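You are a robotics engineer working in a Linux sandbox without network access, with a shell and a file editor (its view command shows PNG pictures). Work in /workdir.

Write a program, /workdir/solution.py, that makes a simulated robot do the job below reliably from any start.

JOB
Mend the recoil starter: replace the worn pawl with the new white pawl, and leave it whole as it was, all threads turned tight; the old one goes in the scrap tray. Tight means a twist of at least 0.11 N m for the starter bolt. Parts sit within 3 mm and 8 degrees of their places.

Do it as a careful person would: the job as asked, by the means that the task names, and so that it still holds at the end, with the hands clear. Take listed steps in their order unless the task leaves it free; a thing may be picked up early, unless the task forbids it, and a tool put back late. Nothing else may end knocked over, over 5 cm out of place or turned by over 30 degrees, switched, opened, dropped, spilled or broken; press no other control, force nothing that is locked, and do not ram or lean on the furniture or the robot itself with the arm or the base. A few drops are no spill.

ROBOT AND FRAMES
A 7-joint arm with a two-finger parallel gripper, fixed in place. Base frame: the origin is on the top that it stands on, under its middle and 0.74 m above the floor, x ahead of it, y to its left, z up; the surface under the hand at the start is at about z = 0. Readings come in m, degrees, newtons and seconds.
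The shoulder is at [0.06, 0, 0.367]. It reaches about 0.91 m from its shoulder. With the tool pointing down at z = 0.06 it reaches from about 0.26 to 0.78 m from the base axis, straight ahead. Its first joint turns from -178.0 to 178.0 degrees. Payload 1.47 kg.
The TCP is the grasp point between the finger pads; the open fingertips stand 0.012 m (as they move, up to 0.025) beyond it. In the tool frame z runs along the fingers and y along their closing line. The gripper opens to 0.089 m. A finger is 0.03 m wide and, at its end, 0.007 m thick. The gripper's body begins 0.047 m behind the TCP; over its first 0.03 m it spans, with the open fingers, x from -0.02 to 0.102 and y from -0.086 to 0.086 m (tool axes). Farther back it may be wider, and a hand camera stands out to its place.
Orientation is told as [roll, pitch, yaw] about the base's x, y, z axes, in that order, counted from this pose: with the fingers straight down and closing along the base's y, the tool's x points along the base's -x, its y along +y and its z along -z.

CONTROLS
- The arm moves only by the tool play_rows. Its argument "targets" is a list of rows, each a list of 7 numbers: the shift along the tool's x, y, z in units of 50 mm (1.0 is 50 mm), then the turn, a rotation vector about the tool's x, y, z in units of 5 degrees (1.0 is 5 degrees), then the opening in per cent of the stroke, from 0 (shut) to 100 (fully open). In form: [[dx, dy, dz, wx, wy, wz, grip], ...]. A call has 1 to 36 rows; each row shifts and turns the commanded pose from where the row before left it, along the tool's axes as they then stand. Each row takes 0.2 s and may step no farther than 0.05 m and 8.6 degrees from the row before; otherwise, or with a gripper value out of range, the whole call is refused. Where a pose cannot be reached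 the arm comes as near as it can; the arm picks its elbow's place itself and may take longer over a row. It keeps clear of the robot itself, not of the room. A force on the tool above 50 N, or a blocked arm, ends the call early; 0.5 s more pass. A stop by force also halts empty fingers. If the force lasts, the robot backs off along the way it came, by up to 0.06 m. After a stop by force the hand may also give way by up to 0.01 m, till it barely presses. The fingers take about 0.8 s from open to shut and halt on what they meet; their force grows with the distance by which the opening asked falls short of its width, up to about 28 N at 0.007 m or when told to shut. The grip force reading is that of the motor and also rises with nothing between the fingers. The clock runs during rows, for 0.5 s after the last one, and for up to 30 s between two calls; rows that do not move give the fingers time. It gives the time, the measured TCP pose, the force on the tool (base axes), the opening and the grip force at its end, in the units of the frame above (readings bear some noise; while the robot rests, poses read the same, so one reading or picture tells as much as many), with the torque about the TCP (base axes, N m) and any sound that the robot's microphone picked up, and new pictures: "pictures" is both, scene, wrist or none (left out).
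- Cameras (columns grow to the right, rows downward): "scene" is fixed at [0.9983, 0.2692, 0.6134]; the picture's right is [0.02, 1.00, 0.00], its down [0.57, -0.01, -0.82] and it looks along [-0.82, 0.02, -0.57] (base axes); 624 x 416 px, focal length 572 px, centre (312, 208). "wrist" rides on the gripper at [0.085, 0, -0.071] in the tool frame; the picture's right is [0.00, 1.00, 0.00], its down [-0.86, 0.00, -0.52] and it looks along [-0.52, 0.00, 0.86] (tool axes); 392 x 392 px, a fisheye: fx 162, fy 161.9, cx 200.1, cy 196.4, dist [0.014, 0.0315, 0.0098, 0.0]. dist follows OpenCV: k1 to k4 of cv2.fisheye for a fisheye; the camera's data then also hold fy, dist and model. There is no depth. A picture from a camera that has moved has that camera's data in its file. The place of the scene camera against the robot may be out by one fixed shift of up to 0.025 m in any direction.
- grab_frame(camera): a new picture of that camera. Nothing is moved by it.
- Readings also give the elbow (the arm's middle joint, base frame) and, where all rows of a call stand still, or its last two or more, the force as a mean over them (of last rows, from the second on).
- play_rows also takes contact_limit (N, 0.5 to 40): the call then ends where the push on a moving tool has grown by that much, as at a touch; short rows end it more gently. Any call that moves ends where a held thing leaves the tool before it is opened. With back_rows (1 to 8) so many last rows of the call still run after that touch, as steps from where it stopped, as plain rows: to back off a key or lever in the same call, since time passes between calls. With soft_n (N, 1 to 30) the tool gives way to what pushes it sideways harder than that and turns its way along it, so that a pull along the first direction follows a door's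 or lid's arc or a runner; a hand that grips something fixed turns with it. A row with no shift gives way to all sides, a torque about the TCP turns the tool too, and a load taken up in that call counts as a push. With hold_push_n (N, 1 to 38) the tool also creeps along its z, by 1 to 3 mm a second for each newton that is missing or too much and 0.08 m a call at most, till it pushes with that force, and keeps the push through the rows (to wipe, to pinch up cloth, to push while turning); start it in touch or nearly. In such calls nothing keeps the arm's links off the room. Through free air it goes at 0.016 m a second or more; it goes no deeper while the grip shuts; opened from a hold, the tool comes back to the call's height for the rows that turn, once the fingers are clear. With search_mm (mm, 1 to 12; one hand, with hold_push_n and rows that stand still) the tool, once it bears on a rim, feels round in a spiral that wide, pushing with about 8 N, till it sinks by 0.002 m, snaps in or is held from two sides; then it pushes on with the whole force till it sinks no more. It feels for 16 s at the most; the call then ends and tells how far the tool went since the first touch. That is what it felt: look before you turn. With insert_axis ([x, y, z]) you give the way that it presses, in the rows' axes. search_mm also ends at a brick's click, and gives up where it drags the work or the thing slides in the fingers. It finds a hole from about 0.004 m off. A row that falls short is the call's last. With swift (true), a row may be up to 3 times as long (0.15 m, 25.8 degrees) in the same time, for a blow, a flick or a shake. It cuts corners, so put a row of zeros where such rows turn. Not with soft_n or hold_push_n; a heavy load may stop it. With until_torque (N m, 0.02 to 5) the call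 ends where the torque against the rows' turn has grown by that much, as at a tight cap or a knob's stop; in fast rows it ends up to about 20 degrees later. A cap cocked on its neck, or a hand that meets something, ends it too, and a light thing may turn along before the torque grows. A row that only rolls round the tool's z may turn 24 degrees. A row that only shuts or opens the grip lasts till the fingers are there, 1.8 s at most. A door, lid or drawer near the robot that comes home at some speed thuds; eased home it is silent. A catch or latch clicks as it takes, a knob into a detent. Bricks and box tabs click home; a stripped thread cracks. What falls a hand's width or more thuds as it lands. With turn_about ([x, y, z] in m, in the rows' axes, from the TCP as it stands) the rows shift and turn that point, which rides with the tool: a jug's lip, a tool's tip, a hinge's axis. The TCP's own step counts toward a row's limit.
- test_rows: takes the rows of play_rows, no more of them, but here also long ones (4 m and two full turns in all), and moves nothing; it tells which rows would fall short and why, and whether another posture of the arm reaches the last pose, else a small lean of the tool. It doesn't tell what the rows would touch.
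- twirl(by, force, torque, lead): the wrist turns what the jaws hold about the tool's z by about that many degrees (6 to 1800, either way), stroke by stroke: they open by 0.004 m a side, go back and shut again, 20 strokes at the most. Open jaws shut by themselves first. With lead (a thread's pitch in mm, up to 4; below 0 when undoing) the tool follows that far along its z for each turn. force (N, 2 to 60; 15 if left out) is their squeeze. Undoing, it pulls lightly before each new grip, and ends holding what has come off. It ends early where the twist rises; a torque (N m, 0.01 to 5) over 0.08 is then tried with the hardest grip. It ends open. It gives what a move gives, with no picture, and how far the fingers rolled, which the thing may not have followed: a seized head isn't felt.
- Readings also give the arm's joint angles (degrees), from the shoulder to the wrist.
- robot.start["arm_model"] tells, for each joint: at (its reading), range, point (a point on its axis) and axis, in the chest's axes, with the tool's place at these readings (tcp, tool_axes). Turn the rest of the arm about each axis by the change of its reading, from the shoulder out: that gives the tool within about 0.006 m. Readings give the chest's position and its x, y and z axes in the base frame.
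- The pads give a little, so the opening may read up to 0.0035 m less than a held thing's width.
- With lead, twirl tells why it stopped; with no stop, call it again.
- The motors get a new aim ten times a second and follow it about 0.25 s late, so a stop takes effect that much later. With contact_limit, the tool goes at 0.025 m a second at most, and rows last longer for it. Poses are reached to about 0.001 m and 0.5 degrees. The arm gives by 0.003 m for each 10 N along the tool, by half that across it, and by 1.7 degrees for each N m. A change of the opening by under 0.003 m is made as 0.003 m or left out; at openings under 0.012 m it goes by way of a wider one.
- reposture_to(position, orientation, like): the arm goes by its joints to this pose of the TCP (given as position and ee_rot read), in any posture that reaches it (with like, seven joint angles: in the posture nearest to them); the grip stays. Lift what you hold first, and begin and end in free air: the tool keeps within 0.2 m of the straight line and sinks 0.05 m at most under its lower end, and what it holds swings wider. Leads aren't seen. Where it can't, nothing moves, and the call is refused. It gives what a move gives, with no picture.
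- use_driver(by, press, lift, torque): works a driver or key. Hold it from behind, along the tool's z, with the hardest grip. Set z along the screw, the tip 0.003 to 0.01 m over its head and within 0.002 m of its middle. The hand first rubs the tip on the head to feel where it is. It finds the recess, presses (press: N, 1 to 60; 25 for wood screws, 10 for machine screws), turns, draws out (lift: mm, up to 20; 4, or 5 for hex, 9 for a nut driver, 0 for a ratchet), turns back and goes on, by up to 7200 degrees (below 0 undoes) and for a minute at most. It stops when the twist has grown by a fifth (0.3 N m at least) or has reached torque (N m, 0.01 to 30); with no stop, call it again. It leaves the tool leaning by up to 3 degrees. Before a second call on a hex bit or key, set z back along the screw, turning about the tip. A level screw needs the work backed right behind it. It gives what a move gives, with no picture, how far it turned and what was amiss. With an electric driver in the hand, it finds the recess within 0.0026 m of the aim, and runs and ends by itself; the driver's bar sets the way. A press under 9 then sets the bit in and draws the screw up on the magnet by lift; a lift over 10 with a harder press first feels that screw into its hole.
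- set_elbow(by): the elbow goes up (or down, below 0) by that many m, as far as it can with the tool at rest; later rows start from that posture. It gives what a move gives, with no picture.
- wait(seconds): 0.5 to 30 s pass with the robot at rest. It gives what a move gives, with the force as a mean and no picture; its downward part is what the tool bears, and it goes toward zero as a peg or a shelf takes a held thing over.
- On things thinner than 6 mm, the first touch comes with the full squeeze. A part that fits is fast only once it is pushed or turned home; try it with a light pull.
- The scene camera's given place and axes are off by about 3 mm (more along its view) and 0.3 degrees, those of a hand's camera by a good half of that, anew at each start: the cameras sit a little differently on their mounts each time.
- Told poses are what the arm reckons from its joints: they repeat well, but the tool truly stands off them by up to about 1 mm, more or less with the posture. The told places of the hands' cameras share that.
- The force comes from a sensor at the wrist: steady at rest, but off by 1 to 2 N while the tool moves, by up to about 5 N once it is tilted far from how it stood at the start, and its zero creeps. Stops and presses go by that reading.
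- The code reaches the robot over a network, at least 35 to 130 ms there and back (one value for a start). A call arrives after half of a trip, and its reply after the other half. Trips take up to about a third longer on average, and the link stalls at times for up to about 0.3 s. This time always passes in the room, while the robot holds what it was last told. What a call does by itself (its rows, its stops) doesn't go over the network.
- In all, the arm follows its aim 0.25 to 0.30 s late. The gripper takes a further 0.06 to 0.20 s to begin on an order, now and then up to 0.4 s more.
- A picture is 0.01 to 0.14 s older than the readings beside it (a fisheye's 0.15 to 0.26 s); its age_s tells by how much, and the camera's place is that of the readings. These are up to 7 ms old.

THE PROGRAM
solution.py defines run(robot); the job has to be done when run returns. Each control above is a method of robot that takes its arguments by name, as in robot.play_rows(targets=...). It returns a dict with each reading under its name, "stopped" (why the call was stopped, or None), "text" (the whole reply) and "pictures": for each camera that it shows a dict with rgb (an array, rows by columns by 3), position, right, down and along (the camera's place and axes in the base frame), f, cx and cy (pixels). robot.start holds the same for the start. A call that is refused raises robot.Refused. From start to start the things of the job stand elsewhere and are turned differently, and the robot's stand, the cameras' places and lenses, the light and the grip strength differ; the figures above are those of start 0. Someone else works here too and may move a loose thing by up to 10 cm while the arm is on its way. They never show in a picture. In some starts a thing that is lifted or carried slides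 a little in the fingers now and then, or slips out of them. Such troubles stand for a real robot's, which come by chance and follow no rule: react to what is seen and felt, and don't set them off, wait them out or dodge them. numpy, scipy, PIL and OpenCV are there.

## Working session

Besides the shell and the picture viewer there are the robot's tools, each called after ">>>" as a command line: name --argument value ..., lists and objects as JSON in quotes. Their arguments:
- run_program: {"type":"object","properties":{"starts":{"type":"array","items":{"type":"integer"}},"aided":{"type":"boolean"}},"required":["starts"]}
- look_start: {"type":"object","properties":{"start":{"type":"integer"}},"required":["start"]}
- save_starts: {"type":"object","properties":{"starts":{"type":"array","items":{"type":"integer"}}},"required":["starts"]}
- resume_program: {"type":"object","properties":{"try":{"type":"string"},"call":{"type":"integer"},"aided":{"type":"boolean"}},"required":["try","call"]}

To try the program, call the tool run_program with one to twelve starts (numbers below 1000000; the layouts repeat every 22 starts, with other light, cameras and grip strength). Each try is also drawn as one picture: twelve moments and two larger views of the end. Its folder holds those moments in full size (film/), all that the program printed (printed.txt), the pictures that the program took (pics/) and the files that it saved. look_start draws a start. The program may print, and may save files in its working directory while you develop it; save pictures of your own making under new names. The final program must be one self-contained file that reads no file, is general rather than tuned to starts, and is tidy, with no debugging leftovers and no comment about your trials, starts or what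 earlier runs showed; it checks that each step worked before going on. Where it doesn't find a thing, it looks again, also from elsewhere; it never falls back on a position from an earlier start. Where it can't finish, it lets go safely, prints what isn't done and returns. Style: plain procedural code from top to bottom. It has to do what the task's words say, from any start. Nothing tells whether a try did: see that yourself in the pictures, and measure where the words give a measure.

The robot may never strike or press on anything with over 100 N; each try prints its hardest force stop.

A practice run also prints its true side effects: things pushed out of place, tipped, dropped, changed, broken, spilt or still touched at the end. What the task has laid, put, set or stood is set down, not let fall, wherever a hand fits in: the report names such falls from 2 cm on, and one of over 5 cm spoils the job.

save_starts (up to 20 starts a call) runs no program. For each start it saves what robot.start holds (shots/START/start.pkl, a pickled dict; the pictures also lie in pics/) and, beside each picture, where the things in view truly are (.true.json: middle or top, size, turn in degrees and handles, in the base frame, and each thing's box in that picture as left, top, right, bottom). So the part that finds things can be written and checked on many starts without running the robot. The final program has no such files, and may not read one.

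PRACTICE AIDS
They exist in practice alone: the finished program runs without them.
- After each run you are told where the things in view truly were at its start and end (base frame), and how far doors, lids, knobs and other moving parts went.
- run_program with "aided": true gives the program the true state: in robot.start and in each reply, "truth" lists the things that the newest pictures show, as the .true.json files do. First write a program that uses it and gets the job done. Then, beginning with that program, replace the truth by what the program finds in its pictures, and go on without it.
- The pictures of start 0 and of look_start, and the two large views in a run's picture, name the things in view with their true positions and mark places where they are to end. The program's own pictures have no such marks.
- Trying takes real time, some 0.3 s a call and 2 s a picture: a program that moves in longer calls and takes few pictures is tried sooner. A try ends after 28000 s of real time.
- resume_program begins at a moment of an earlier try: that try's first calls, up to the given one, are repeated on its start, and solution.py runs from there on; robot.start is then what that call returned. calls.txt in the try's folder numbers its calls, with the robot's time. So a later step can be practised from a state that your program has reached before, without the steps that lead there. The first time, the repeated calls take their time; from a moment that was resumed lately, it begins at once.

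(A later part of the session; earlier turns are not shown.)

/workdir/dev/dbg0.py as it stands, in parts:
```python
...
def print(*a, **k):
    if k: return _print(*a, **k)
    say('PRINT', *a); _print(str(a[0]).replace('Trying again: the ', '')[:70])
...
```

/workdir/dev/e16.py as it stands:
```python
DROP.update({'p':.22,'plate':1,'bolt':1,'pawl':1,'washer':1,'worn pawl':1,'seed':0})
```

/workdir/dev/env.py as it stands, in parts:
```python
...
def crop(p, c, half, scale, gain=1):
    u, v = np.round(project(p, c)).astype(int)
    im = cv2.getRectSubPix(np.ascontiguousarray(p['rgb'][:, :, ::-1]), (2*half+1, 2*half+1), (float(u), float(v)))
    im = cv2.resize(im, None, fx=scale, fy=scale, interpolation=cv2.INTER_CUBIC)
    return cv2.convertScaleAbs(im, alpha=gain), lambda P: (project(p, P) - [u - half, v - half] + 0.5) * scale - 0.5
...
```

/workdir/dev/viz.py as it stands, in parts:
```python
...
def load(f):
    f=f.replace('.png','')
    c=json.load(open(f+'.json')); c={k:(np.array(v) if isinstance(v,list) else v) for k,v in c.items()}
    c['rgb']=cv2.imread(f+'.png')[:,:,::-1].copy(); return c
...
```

>>> run_program --starts '[3,1,4,7,8,11]' --aided true

```text
start 3: the program ran to its end; ended at 681 s after 350 calls; force stops 1, the hardest at 50 N; side effects: none; picture: runs/027_start3/film.png
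truly, at the start (base frame, m): recoil starter middle [0.409, 0.254, 0.031], turned 164.0 degrees; white pawl middle [0.37, 0.124, 0.011], turned 69.0 degrees; guide plate middle [0.417, 0.251, 0.051], turned 164.0 degrees; brake washer middle [0.417, 0.251, 0.059], turned 164.0 degrees; starter bolt middle [0.417, 0.251, 0.057], turned 164.0 degrees; worn pawl middle [0.386, 0.248, 0.032], turned 164.0 degrees; scrap top [0.182, 0.207, 0.004], turned 88.0 degrees; scrap tray middle [0.182, 0.207, 0.015], turned 88.0 degrees; starter leaflet middle [0.39, -0.128, 0.133], turned 160.0 degrees
truly, at the end (base frame, m): recoil starter middle [0.41, 0.253, 0.031], turned 163.0 degrees; white pawl middle [0.448, 0.253, 0.032], turned -17.0 degrees; white pawl middle [0.387, 0.247, 0.032], turned 165.0 degrees; guide plate middle [0.418, 0.25, 0.051], turned 169.0 degrees; brake washer middle [0.417, 0.25, 0.059], turned 158.0 degrees; starter bolt middle [0.417, 0.25, 0.057], turned -61.0 degrees; worn pawl middle [0.185, 0.198, 0.01], turned -156.0 degrees; scrap top [0.182, 0.207, 0.004], turned 88.0 degrees; scrap tray middle [0.182, 0.207, 0.015], turned 88.0 degrees; pawl block middle [0.078, 0.261, 0.008], turned 176.0 degrees; starter leaflet middle [0.39, -0.128, 0.133], turned 160.0 degrees
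washer slipped from the fingers
plate slipped from the fingers
The starter is mended.

start 1: the program ran to its end; ended at 906 s after 475 calls; force stops 0; side effects: none; picture: runs/027_start1/film.png
truly, at the start (base frame, m): recoil starter middle [0.483, 0.21, 0.031], turned 112.0 degrees; white pawl middle [0.283, 0.196, 0.011], turned 94.0 degrees; guide plate middle [0.486, 0.203, 0.051], turned 112.0 degrees; brake washer middle [0.486, 0.203, 0.059], turned 112.0 degrees; starter bolt middle [0.486, 0.203, 0.057], turned 112.0 degrees; scrap top [0.211, 0.287, 0.004], turned -28.0 degrees; scrap tray middle [0.211, 0.287, 0.015], turned -28.0 degrees; pawl block middle [0.079, 0.278, 0.008], turned 177.0 degrees
truly, at the end (base frame, m): recoil starter middle [0.483, 0.21, 0.031], turned 113.0 degrees; white pawl middle [0.389, 0.381, 0.006], turned 31.0 degrees; guide plate middle [0.486, 0.202, 0.051], turned 113.0 degrees; brake washer middle [0.486, 0.202, 0.06], turned 113.0 degrees; starter bolt middle [0.629, 0.265, 0.012], turned 24.0 degrees; worn pawl middle [0.464, 0.224, 0.032], turned 113.0 degrees; scrap top [0.211, 0.287, 0.004], turned -28.0 degrees; scrap tray middle [0.211, 0.287, 0.015], turned -28.0 degrees; pawl block middle [0.079, 0.278, 0.008], turned 177.0 degrees; starter leaflet middle [0.471, -0.056, 0.133], turned 175.0 degrees
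pawl slipped from the fingers
bolt slipped from the fingers
bolt is not in the fingers
bolt does not go into its place
bolt is not in the fingers
bolt is not in the fingers
fingers do not come down beside the bolt
fingers do not come down beside the bolt
Not done: take the bolt out, take the washer off, take the plate off,

start 4: the program ran to its end; ended at 748 s after 390 calls; force stops 0; side effects: none; picture: runs/027_start4/film.png
truly, at the start (base frame, m): recoil starter middle [0.284, 0.329, 0.031], turned 41.0 degrees; white pawl middle [0.428, 0.234, 0.011], turned 147.0 degrees; guide plate middle [0.278, 0.324, 0.051], turned 41.0 degrees; brake washer middle [0.278, 0.324, 0.059], turned 41.0 degrees; starter bolt middle [0.278, 0.324, 0.057], turned 41.0 degrees; scrap top [0.456, 0.523, 0.004], turned 34.0 degrees; starter leaflet middle [0.007, 0.518, 0.133], turned 36.0 degrees; length of timber middle [-0.238, 0.245, 0.019], turned 121.0 degrees
truly, at the end (base frame, m): recoil starter middle [0.284, 0.329, 0.031], turned 36.0 degrees; white pawl middle [0.294, 0.351, 0.032], turned 35.0 degrees; guide plate middle [0.278, 0.324, 0.051], turned 36.0 degrees; brake washer middle [0.278, 0.324, 0.059], turned 35.0 degrees; starter bolt middle [0.277, 0.325, 0.057], turned 71.0 degrees; worn pawl middle [0.455, 0.529, 0.01], turned -165.0 degrees; scrap top [0.456, 0.524, 0.004], turned 34.0 degrees; pawl block middle [0.51, 0.392, 0.008], turned 35.0 degrees; scrap tray middle [0.456, 0.524, 0.015], turned 34.0 degrees; starter leaflet middle [0.007, 0.518, 0.133], turned 36.0 degrees
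bolt slipped from the fingers
washer slipped from the fingers
worn pawl slipped from the fingers
The starter is mended.

start 7: the program ran to its end; ended at 956 s after 472 calls; force stops 0; side effects: none; picture: runs/027_start7/film.png
truly, at the start (base frame, m): recoil starter middle [0.377, 0.257, 0.031], turned 35.0 degrees; white pawl middle [0.576, 0.325, 0.011], turned 83.0 degrees; guide plate middle [0.371, 0.252, 0.051], turned 35.0 degrees; brake washer middle [0.371, 0.252, 0.059], turned 35.0 degrees; starter bolt middle [0.371, 0.252, 0.057], turned 35.0 degrees; worn pawl middle [0.387, 0.279, 0.032], turned 35.0 degrees; scrap top [0.497, 0.511, 0.004], turned 31.0 degrees; pawl block middle [0.542, 0.375, 0.008], turned 31.0 degrees; scrap tray middle [0.497, 0.511, 0.015], turned 31.0 degrees
truly, at the end (base frame, m): recoil starter middle [0.377, 0.257, 0.031], turned 35.0 degrees; white pawl middle [0.233, 0.44, 0.006], turned -83.0 degrees; guide plate middle [0.371, 0.253, 0.051], turned 35.0 degrees; brake washer middle [0.371, 0.252, 0.06], turned 35.0 degrees; starter bolt middle [0.458, 0.27, 0.017], turned -72.0 degrees; worn pawl middle [0.388, 0.279, 0.032], turned 35.0 degrees; scrap top [0.497, 0.511, 0.004], turned 31.0 degrees; starter leaflet middle [0.037, 0.535, 0.133], turned 23.0 degrees; scrap tray middle [0.497, 0.511, 0.015], turned 31.0 degrees; pawl block middle [0.542, 0.375, 0.008], turned 31.0 degrees
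pawl slipped from the fingers
bolt slipped from the fingers
fingers do not come down beside the bolt
fingers do not come down beside the bolt
fingers do not come down beside the bolt
fingers do not come down beside the bolt
bolt is not in the fingers
fingers do not come down beside the bolt
Not done: take the bolt out, take the washer off, take the plate off,

start 8: the program ran to its end; ended at 481 s after 261 calls; force stops 5, the hardest at 73 N; side effects: none; picture: runs/027_start8/film.png
truly, at the start (base frame, m): recoil starter middle [0.302, 0.331, 0.031], turned 31.0 degrees; white pawl middle [0.547, 0.359, 0.011], turned -172.0 degrees; guide plate middle [0.295, 0.327, 0.051], turned 31.0 degrees; brake washer middle [0.295, 0.327, 0.059], turned 31.0 degrees; starter bolt middle [0.295, 0.327, 0.057], turned 31.0 degrees; worn pawl middle [0.314, 0.352, 0.032], turned 31.0 degrees; scrap top [0.43, 0.542, 0.004], turned 37.0 degrees; starter leaflet middle [-0.017, 0.468, 0.133], turned 26.0 degrees; scrap tray middle [0.43, 0.542, 0.015], turned 37.0 degrees; pawl block middle [0.491, 0.413, 0.008], turned 37.0 degrees
truly, at the end (base frame, m): 
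washer slipped from the fingers
worn pawl slipped from the fingers
plate slipped from the fingers
arm was stopped on its way: stopped in row 13: the force on the tool c
arm was stopped on its way: stopped in row 2: the force on the tool pa
arm was stopped on its way: stopped in row 2: the force on the tool pa
arm was stopped on its way: stopped in row 2: the force on the tool pa
arm was stopped on its way: stopped in row 2: the force on the tool pa
arm was stopped on its way: stopped in row 2: the force on the tool pa
Not done: put the plate back, put the washer back, put the bolt in, ti

start 11: the program ran to its end; ended at 845 s after 448 calls; force stops 0; side effects: none; picture: runs/027_start11/film.png
truly, at the start (base frame, m): recoil starter middle [0.367, 0.055, 0.031], turned -20.0 degrees; white pawl middle [0.739, 0.06, 0.011], turned -110.0 degrees; guide plate middle [0.359, 0.058, 0.051], turned -20.0 degrees; brake washer middle [0.359, 0.058, 0.059], turned -20.0 degrees; starter bolt middle [0.359, 0.058, 0.057], turned -20.0 degrees; worn pawl middle [0.391, 0.06, 0.032], turned -20.0 degrees; scrap top [0.691, 0.17, 0.004], turned -1.0 degrees; pawl block middle [0.659, 0.03, 0.008], turned -1.0 degrees; scrap tray middle [0.691, 0.17, 0.015], turned -1.0 degrees; starter leaflet middle [0.471, 0.413, 0.133], turned 0.0 degrees
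truly, at the end (base frame, m): recoil starter middle [0.37, 0.05, 0.031], turned -25.0 degrees; white pawl middle [0.394, 0.052, 0.032], turned -25.0 degrees; guide plate middle [0.363, 0.054, 0.051], turned -36.0 degrees; brake washer middle [0.363, 0.054, 0.059], turned -21.0 degrees; starter bolt middle [0.363, 0.054, 0.057], turned 32.0 degrees; worn pawl middle [0.694, 0.165, 0.01], turned 15.0 degrees; scrap top [0.691, 0.17, 0.004], turned -1.0 degrees; pawl block middle [0.66, 0.03, 0.008], turned 0.0 degrees; starter leaflet middle [0.471, 0.413, 0.133], turned 0.0 degrees; scrap tray middle [0.691, 0.17, 0.015], turned -1.0 degrees
pawl slipped from the fingers
washer slipped from the fingers
plate does not come away
worn pawl slipped from the fingers
bolt slipped from the fingers
The starter is mended.
```

```bash
cd /workdir; grep -n -B12 -A3 -m1 "arm was stopped" runs/027_start8/log.txt | sed 's/  */ /g' | cut -c1-230; echo; grep -n -B5 -A3 "force on the tool pa\|force on the tool c.*50" runs/027_start3/log.txt | sed 's/  */ /g' | cut -c1-250 | head -30; grep -i "50 N\|passed" runs/027_start3/calls.txt | head -3 | cut -c1-300
```

```text
327- #233 set_opening 428.1 [0.2215, 0.2196, 0.1296] [53.6 0. ] err [-0.5 0.3 0.5] F [-0.3, -0.3, 0.4] M 0.01 w 0.0359 q [68, -11, -16, 169, -8, 22, 6] 
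328- #234 play 435.8 [0.2875, 0.3176, 0.1195] [-128.8 -24.7] err [-0.1 0.5 0.1] F [-0.3, -0.2, 0.3] M 0.0 w 0.0359 q [83, 12, -32, 163, -18, -19, -160] 
329-#234 take plate [ 0.2955 0.3267 0.0572 51.2315 24.7628] [ 0.2876 0.317 0.0844 231.2315 -24.7628] 0.0240
330-#234 come_down plate [ 0.2876 0.317 0.0844 231.2315 -24.7628]
331- #235 play[4] 438.3 [0.2872, 0.3172, 0.085] [-128.8 -24.8] err [-0.4 0.2 0.5] F [-0.2, -0.2, 0.3] M -0.01 w 0.0359 q [83, 24, -32, 160, -24, -28, -152] 
332-#235 shut_on plate [ 0.2955 0.3267 0.0572 51.2315 24.7628] 0.0240
333- #236 set_opening 439.5 [0.2874, 0.3174, 0.0851] [-128.8 -24.8] err [-0.2 0.4 0.6] F [-0.1, 0.0, 0.7] M 0.0 w 0.0259 q [83, 24, -32, 160, -24, -28, -152] 
334- #237 play[5] 440.7 [0.2876, 0.3174, 0.1] [-128.8 -24.8] err [0. 0.3 0.4] F [-0.2, -0.1, -0.5] M -0.01 w 0.0259 q [84, 19, -34, 161, -24, -24, -153] 
335-#237 park
336-#237 set_down [ 0.2409 0.1245 0.0201 -49.4556 -49.5255]
337- #239 play 453.4 [0.2411, 0.125, 0.1052] [-49.4 -49.6] err [0.2 0.4 0.2] F [0.5, -0.7, 0.1] M 0.06 w 0.0259 q [18, 13, -15, 155, 48, 60, 8] 
338- #240 play[8] 456.8 [0.2415, 0.1253, 0.0438] [-49.5 -49.5] err [0.5 0.6 0.1] F [0.5, -0.8, 0.3] M 0.04 w 0.0259 q [16, 29, -11, 150, 57, 55, -2] stopped in row 13: the force on the tool changed by as much as was ask
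339:PRINT Trying again: the arm was stopped on its way: stopped in row 13: the force on the tool changed by as much as was asked; the commanded pose now lies on the row's line, as far along as the tool got
340-#240 free_hand
341- #241 play[5] 458.2 [0.2404, 0.1245, 0.0638] [-49.5 -49.5] err [-0.5 -0.2 0.1] F [0.5, -0.6, 0.1] M 0.05 w 0.0259 q [17, 24, -12, 152, 54, 57, 1] 
342-#241 park
```

View /workdir/runs/027_start8/film.png

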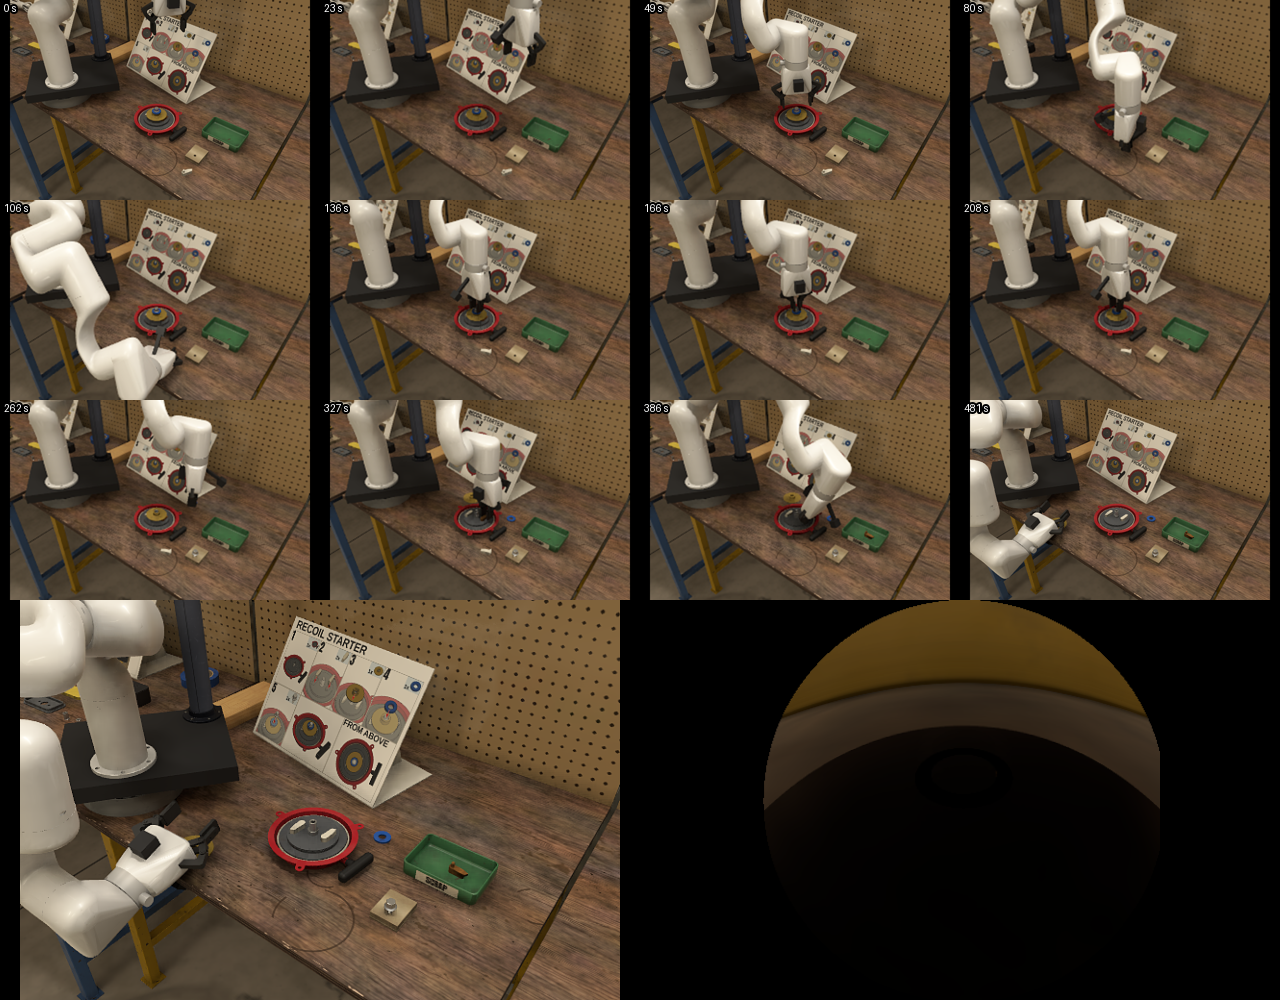

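```bash
cd /workdir && grep -n "stopped" runs/027_start3/log.txt | grep -v "changed by as\|torque g" | cut -c1-330; n=$(grep -n "stopped" runs/027_start3/log.txt | grep -v "changed by as\|torque g" | head -1 | cut -d: -f1); sed -n "$((n-6)),$((n+4))p" runs/027_start3/log.txt | sed 's/ q \[[^]]*\]//; s/  */ /g' | cut -c1-170; for s in 1 7; do echo; ./lg 027_start$s 'INJECT bolt' ZZZ 170 | grep -v "set_opening.* w 0.0[2-9]\| play\|come_down\|free_hand\|gather\|locate\| find\|#.* recognise\|#.*spot_f" | head -42; done
```

```text
INJECT bolt
PRINT Trying again: the bolt slipped from the fingers
 #144 set_opening 280.1 [0.0799, 0.2907, 0.0764] [115.7 0.1] err [-0.2 -0.3 0. ] F [0.1, -0.4, 0.3] M 0.0 w 0.008 
 T starter bolt [0.081, 0.289, 0.022] -147.0 8 [0.004, 0.04]
 = spot_fallen ([ 0.0809 0.2889 0.0275 -53.6644 174.9206], 0.5743)
#155 take bolt [ 0.0809 0.2889 0.0275 -53.6644 174.9206] [ 0.0916 0.2744 0.0425 126.3356 0. ] 0.0080
#156 shut_on bolt [ 0.0809 0.2889 0.0275 -53.6644 174.9206] 0.0080
PRINT Trying again: the bolt is not in the fingers
 T starter bolt [0.081, 0.288, 0.022] -147.0 9 [0.004, 0.041]
 = spot_fallen ([ 0.0801 0.2888 0.0249 -14.0034 -23.6883], 0.5806)
#170 take bolt [ 0.0801 0.2888 0.0249 -14.0034 -23.6883] [ 0.0844 0.2932 0.0544 45.9966 -11.8441] 0.0140
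#171 shut_on bolt [ 0.0801 0.2888 0.0249 -14.0034 -23.6883] 0.0140
 #172 set_opening 339.3 [0.0843, 0.2933, 0.0544] [ 46. -11.8] err [-0.1 0.1 -0. ] F [-0.2, -0.1, 0.6] M 0.0 w 0.016 
#173 hover block <lambda>
 H bolt [ 0.0802 0.2907 0.0633 178.4193 -11.1593] [([0.08, 0.289, 0.061], 41.0, 25)]
 = hover [ 0.0796 0.2782 0. 177.0361 0. ]
#175 fit_in [ 0.0836 0.2953 0.0675 236.0034 11.8441] 0.0110
PRINT Trying again: the bolt does not go into its place
#248 park
#248 set_down [ 0.6304 0.2595 0.0395 24.4589 11.8441]
#253 let_go
 T starter bolt [0.629, 0.265, 0.012] 24.0 108 [-0.003, 0.027]
 = spot_fallen ([ 0.4869 0.1961 0.0602 192.7712 66.1516], 0.4585)
 = spot_fallen ([ 0.4936 0.1999 0.0585 40.4012 33.1224], 0.2402)
 = spot_fallen ([ 0.48 0.1897 0.0212 69.0273 189.6567], 0.2305)
 = spot_fallen ([ 0.3589 0.3251 0.0137 50.9404 15.3543], 0.2977)
 = recognise [ 0.3706 0.334 0.01 214.8649 73.5 ]
 = recognise [ 0.3683 0.3377 0.01 210.4933 73.5 ]
 = recognise [ 0.3628 0.3288 0.01 30.5081 73.5 ]
#308 choose_station bolt
 #309 set_opening 598.8 [0.4494, 0.3636, 0.0993] [-162.4 0. ] err [0.1 0.2 0.3] F [-0.4, -0.1, 0.3] M -0.01 w 0.0196 
#312 take bolt [ 0.3628 0.3288 0.01 30.5081 73.5 ] [ 0.3783 0.3379 0.025 30.5081 0. ] 0.0080
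#314 shut_on bolt [ 0.3628 0.3288 0.0102 30.5081 73.5 ] 0.0080
 #315 set_opening 612.1 [0.3788, 0.3377, 0.0263] [30.5 0. ] err [ 0.5 -0.2 0.3] F [-0.6, -0.4, 0.4] M -0.01 w 0.0121 
PRINT Trying again: the bolt is not in the fingers
 T starter bolt [0.629, 0.265, 0.012] 24.0 108 [-0.003, 0.027]
 = spot_fallen ([ 0.4675 0.2363 0.0964 136.7245 118.6471], 0.2725)
 T starter bolt [0.629, 0.265, 0.012] 24.0 108 [-0.003, 0.027]
 = spot_fallen ([ 0.7157 0.3266 -0.1906 31.2438 78.841 ], 0.3070)
 T starter bolt [0.629, 0.265, 0.012] 24.0 108 [-0.003, 0.027]
 = spot_fallen ([ 0.3924 0.3377 -0.0604 305.2301 79.2453], 0.2841)
 = recognise [ 0.3717 0.3316 0.01 212.486 73.5 ]

INJECT bolt
PRINT Trying again: the bolt slipped from the fingers
 #216 set_opening 436.1 [0.3896, 0.2641, 0.131] [169.4 -0. ] err [ 0.3 -0.4 0.3] F [0.2, 0.2, 0.7] M 0.01 w 0.008 
 T starter bolt [0.458, 0.27, 0.017] -72.0 180 [0.0, 0.034]
 = spot_fallen ([ 0.3715 0.259 0.0614 42.1806 6.6961], 0.2585)
 T starter bolt [0.458, 0.27, 0.017] -72.0 180 [0.0, 0.034]
 = spot_fallen ([ 0.366 0.2609 0.0463 -33.1466 182.4892], 0.3062)
 T starter bolt [0.458, 0.27, 0.017] -72.0 180 [0.0, 0.034]
 = spot_fallen ([ 0.6471 0.3589 -0.0061 49.6022 95.2012], 0.3997)
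 T starter bolt [0.458, 0.27, 0.017] -72.0 180 [0.0, 0.034]
 = spot_fallen ([ 0.5308 0.3562 0.0144 297.4828 101.1112], 0.2913)
 = recognise [ 0.2341 0.4373 0.01 96.9073 73.5 ]
 = recognise [ 0.2289 0.4455 0.01 -84.4544 73.5 ]
 = recognise [ 0.2339 0.4373 0.01 95.279 73.5 ]
 = recognise [ 0.2299 0.4366 0.01 97.9348 73.5 ]
#267 choose_station bolt
#270 take bolt [ 0.2299 0.4366 0.01 97.9348 73.5 ] [ 0.2275 0.4545 0.025 97.9348 0. ] 0.0080
PRINT Trying again: the fingers do not come down beside the bolt
 T starter bolt [0.458, 0.27, 0.017] -72.0 180 [0.0, 0.034]
 = spot_fallen ([ 0.2301 0.445 0.0124 277.9602 71.8141], 0.4246)
 = recognise [ 0.2354 0.4374 0.01 95.9967 73.5 ]
 = recognise [ 0.4577 0.2664 0.01 267.3053 73.5 ]
 = recognise [ 0.2315 0.4367 0.01 98.4168 73.5 ]
#300 choose_station bolt
#303 take bolt [ 0.2315 0.4367 0.01 98.4168 73.5 ] [ 0.2289 0.4545 0.025 278.4168 0. ] 0.0080
PRINT Trying again: the fingers do not come down beside the bolt
 T starter bolt [0.458, 0.27, 0.017] -72.0 180 [0.0, 0.034]
 = spot_fallen ([ 0.2305 0.4443 0.0117 278.6381 74.1118], 0.4591)
 = recognise [ 0.2358 0.4365 0.01 96.7775 73.5 ]
 = recognise [ 0.4575 0.2663 0.01 267.613 73.5 ]
 = recognise [ 0.2321 0.4358 0.01 98.9978 73.5 ]
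#334 choose_station bolt
 #335 set_opening 679.9 [0.1624, 0.3975, 0.0989] [39.6 0. ] err [-0.1 -0.3 -0.1] F [0.4, 0.1, 0.5] M 0.01 w 0.0196 
#337 take bolt [ 0.2321 0.4358 0.01 98.9978 73.5 ] [ 0.2293 0.4536 0.025 278.9978 0. ] 0.0080
PRINT Trying again: the fingers do not come down beside the bolt
 T starter bolt [0.458, 0.27, 0.017] -72.0 180 [0.0, 0.034]
 = spot_fallen ([ 0.2323 0.4441 0.0085 277.4623 85.57 ], 0.4495)
 = recognise [ 0.2373 0.4361 0.01 99.0671 73.5 ]
 = recognise [ 0.2321 0.4439 0.01 277.4569 73.5 ]
 = recognise [ 0.2336 0.4357 0.01 99.4667 73.5 ]
#367 choose_station bolt
 #368 set_opening 747.9 [0.2193, 0.5285, 0.0988] [-81.2 0. ] err [ 0.2 0.6 -0.2] F [0.4, -0.1, 0.7] M 0.01 w 0.0196 sed: invalid option -- '6'
Usage: sed [OPTION]... {script-only-if-no-other-script} [input-file]...

  -n, --quiet, --silent
                 suppress automatic printing of pattern space
      --debug
                 annotate program execution
  -e script, --expression=script
                 add the script to the commands to be executed
  -f script-file, --file=script-file
                 add the contents of script-file to the commands to be executed
  --follow-symlinks
                 follow symlinks when processing in place
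  -i[SUFFIX], --in-place[=SUFFIX]
                 edit files in place (makes backup if SUFFIX supplied)
  -l N, --line-length=N
                 specify the desired line-wrap length for the 'l' command
  --posix
                 disable all GNU extensions.
  -E, -r, --regexp-extended
                 use extended regular expressions in the script
                 (for portability use POSIX -E).
  -s, --separate
                 consider files as separate rather than as a single,
                 continuous long stream.
      --sandbox
                 operate in sandbox mode (disable e/r/w commands).
  -u, --unbuffered
                 load minimal amounts of data from the input files and flush
                 the output buffers more often
  -z, --null-data
                 separate lines by NUL characters
      --help     display this help and exit
      --version  output version information and exit

If no -e, --expression, -f, or --file option is given, then the first
non-option argument is taken as the sed script to interpret.  All
remaining arguments are names of input files; if no input files are
specified, then the standard input is read.

GNU sed home page: <https://www.gnu.org/software/sed/>.
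General help using GNU software: <https://www.gnu.org/gethelp/>.
```

```bash
cd /workdir && cut -c1-200 runs/027_start3/calls.txt | grep -v "play_rows\|grab" | head -5; grep -i "force" runs/027_start3/calls.txt | grep -v "changed by" | head -3 | cut -c1-300; sed -n 100,102p runs/027_start3/calls.txt | cut -c1-200; grep -n -B4 -A3 INJECT runs/027_start3/log.txt | sed 's/ q \[[^]]*\]//; s/  */ /g' | cut -c1-150
mkdir -p keep/fall; for d in runs/026_start* runs/027_start*; do for f in $d/fall_*.pkl; do [ -f $f ] && cp $f keep/fall/$(basename $d | sed 's/_start/_/')_$(basename $f | sed 's/fall_//'); done; done; ls keep/fall | wc -l; du -sh keep/fall
cat > dev/t23.py <<'E'
from env import *
import os
TRUE = {'pawl': 'white pawl', 'worn pawl': 'worn pawl', 'bolt': 'starter bolt', 'washer': 'brake washer', 'plate': 'guide plate'}
ims=[];seen=set()
for f in sorted(glob.glob('keep/fall/*.pkl')):
    name,mid,pics,T,job=pickle.load(open(f,'rb'))
    t=[t for t in T if t['name']==TRUE[name]]
    if name!='bolt' or not t: continue
    t=t[0]; c=np.array(t['centre']); key=(f[10:15],tuple(np.round(c*100)))
    if key in seen or np.linalg.norm(c[:2]-mid[:2])>.12: continue
    seen.add(key); print(f,c,t['tilt'])
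    ims.append(np.vstack([crop(p,c,26,4,1.5)[0] for p in pics[:2]]))
cv2.imwrite('/tmp/a.png',np.hstack(ims))
E
python3 dev/t23.py
```

```text
38 74.0 s set_elbow
53 106.7 s set_elbow
56 110.8 s wait
64 128.9 s set_elbow
125 256.9 s set_elbow
100 204.1 s play_rows
101 206.7 s play_rows
102 207.9 s play_rows
57- #50 set_opening 100.1 [0.541, 0.1283, 0.0256] [137.3 65. ] err [0.2 0. 0.7] F [0.0, 0.0, 0.5] M -0.06 w 0.036 
58- #51 play[5] 101.5 [0.5409, 0.1281, 0.0396] [137.3 65. ] err [ 0.1 -0.1 -0.3] F [-0.2, 0.0, -0.2] M -0.06 w 0.036 
59-#51 set_down [ 0.5231 0.1445 0.0274 136.0736 0. ]
60- #52 play 105.0 [0.5237, 0.1444, 0.0478] [136.1 0. ] err [ 0.5 -0.1 0.3] F [0.0, -0.3, 0.0] M 0.0 w 0.0357 
61:INJECT pawl
62- #57 play[3.0] 112.3 [0.5276, 0.146, 0.0389] [136.1 0. ] err [0.2 1.3 1.6] F [1.0, 1.5, 5.3] M 0.03 w 0.0121 injected
63-#57 let_go
64- #58 set_opening 113.8 [0.5273, 0.1459, 0.0389] [136.1 0. ] err [-0.1 1.2 1.6] F [0.0, -0.1, -0.2] M 0.0 w 0.0236 
--
155- #129 play[5] 261.8 [0.4174, 0.2502, 0.0919] [35. 0.] err [ 0. -0.2 -0.1] F [-0.2, -0.1, -0.3] M 0.0 w 0.0335 
156-#129 park
157-#129 set_down [ 0.5718 0.2239 0.0247 23.6294 0. ]
158- #130 play 264.7 [0.5719, 0.2241, 0.1019] [23.7 -0. ] err [ 0. 0.1 -0.1] F [-0.4, 0.0, -0.3] M 0.0 w 0.0335 
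159:INJECT washer
160- #134 play[8] 269.5 [0.5723, 0.2241, 0.0926] [23.6 0. ] err [0.4 0.1 0.1] F [-0.3, -0.1, -0.1] M 0.0 w 0.0 injected
161-PRINT Trying again: the washer slipped from the fingers
162-#134 free_hand
--
188-#149 come_down plate [ 0.4176 0.25 0.074 34.9556 0. ]
189- #150 play[4] 294.1 [0.4178, 0.2496, 0.0738] [35. 0.] err [ 0.2 -0.3 -0.1] F [-0.1, 0.1, -0.2] M 0.01 w 0.0375 
190-#150 shut_on plate [ 0.4176 0.25 0.044 163.4573 0. ] 0.0240
191- #151 set_opening 295.4 [0.4178, 0.2497, 0.0738] [35. 0.] err [ 0.2 -0.2 -0.1] F [-0.5, 0.2, 0.1] M 0.0 w 0.0239 
192:INJECT plate
193- #155 play[5] 300.5 [0.4178, 0.2495, 0.0928] [35. 0.] err [ 0.2 -0.3 0.1] F [-0.4, 0.1, -0.2] M -0.01 w 0.0 injected
194-PRINT Trying again: the plate slipped from the fingers
195-#155 free_hand
52
223M	keep/fall
keep/fall/026_3_145.pkl [0.57  0.223 0.017] 0
keep/fall/027_11_355.pkl [0.658 0.018 0.022] 0
keep/fall/027_1_152.pkl [0.081 0.289 0.022] 8
keep/fall/027_1_263.pkl [0.629 0.265 0.012] 108
keep/fall/027_4_131.pkl [0.516 0.381 0.022] 0
keep/fall/027_7_224.pkl [0.458 0.27  0.017] 180
```

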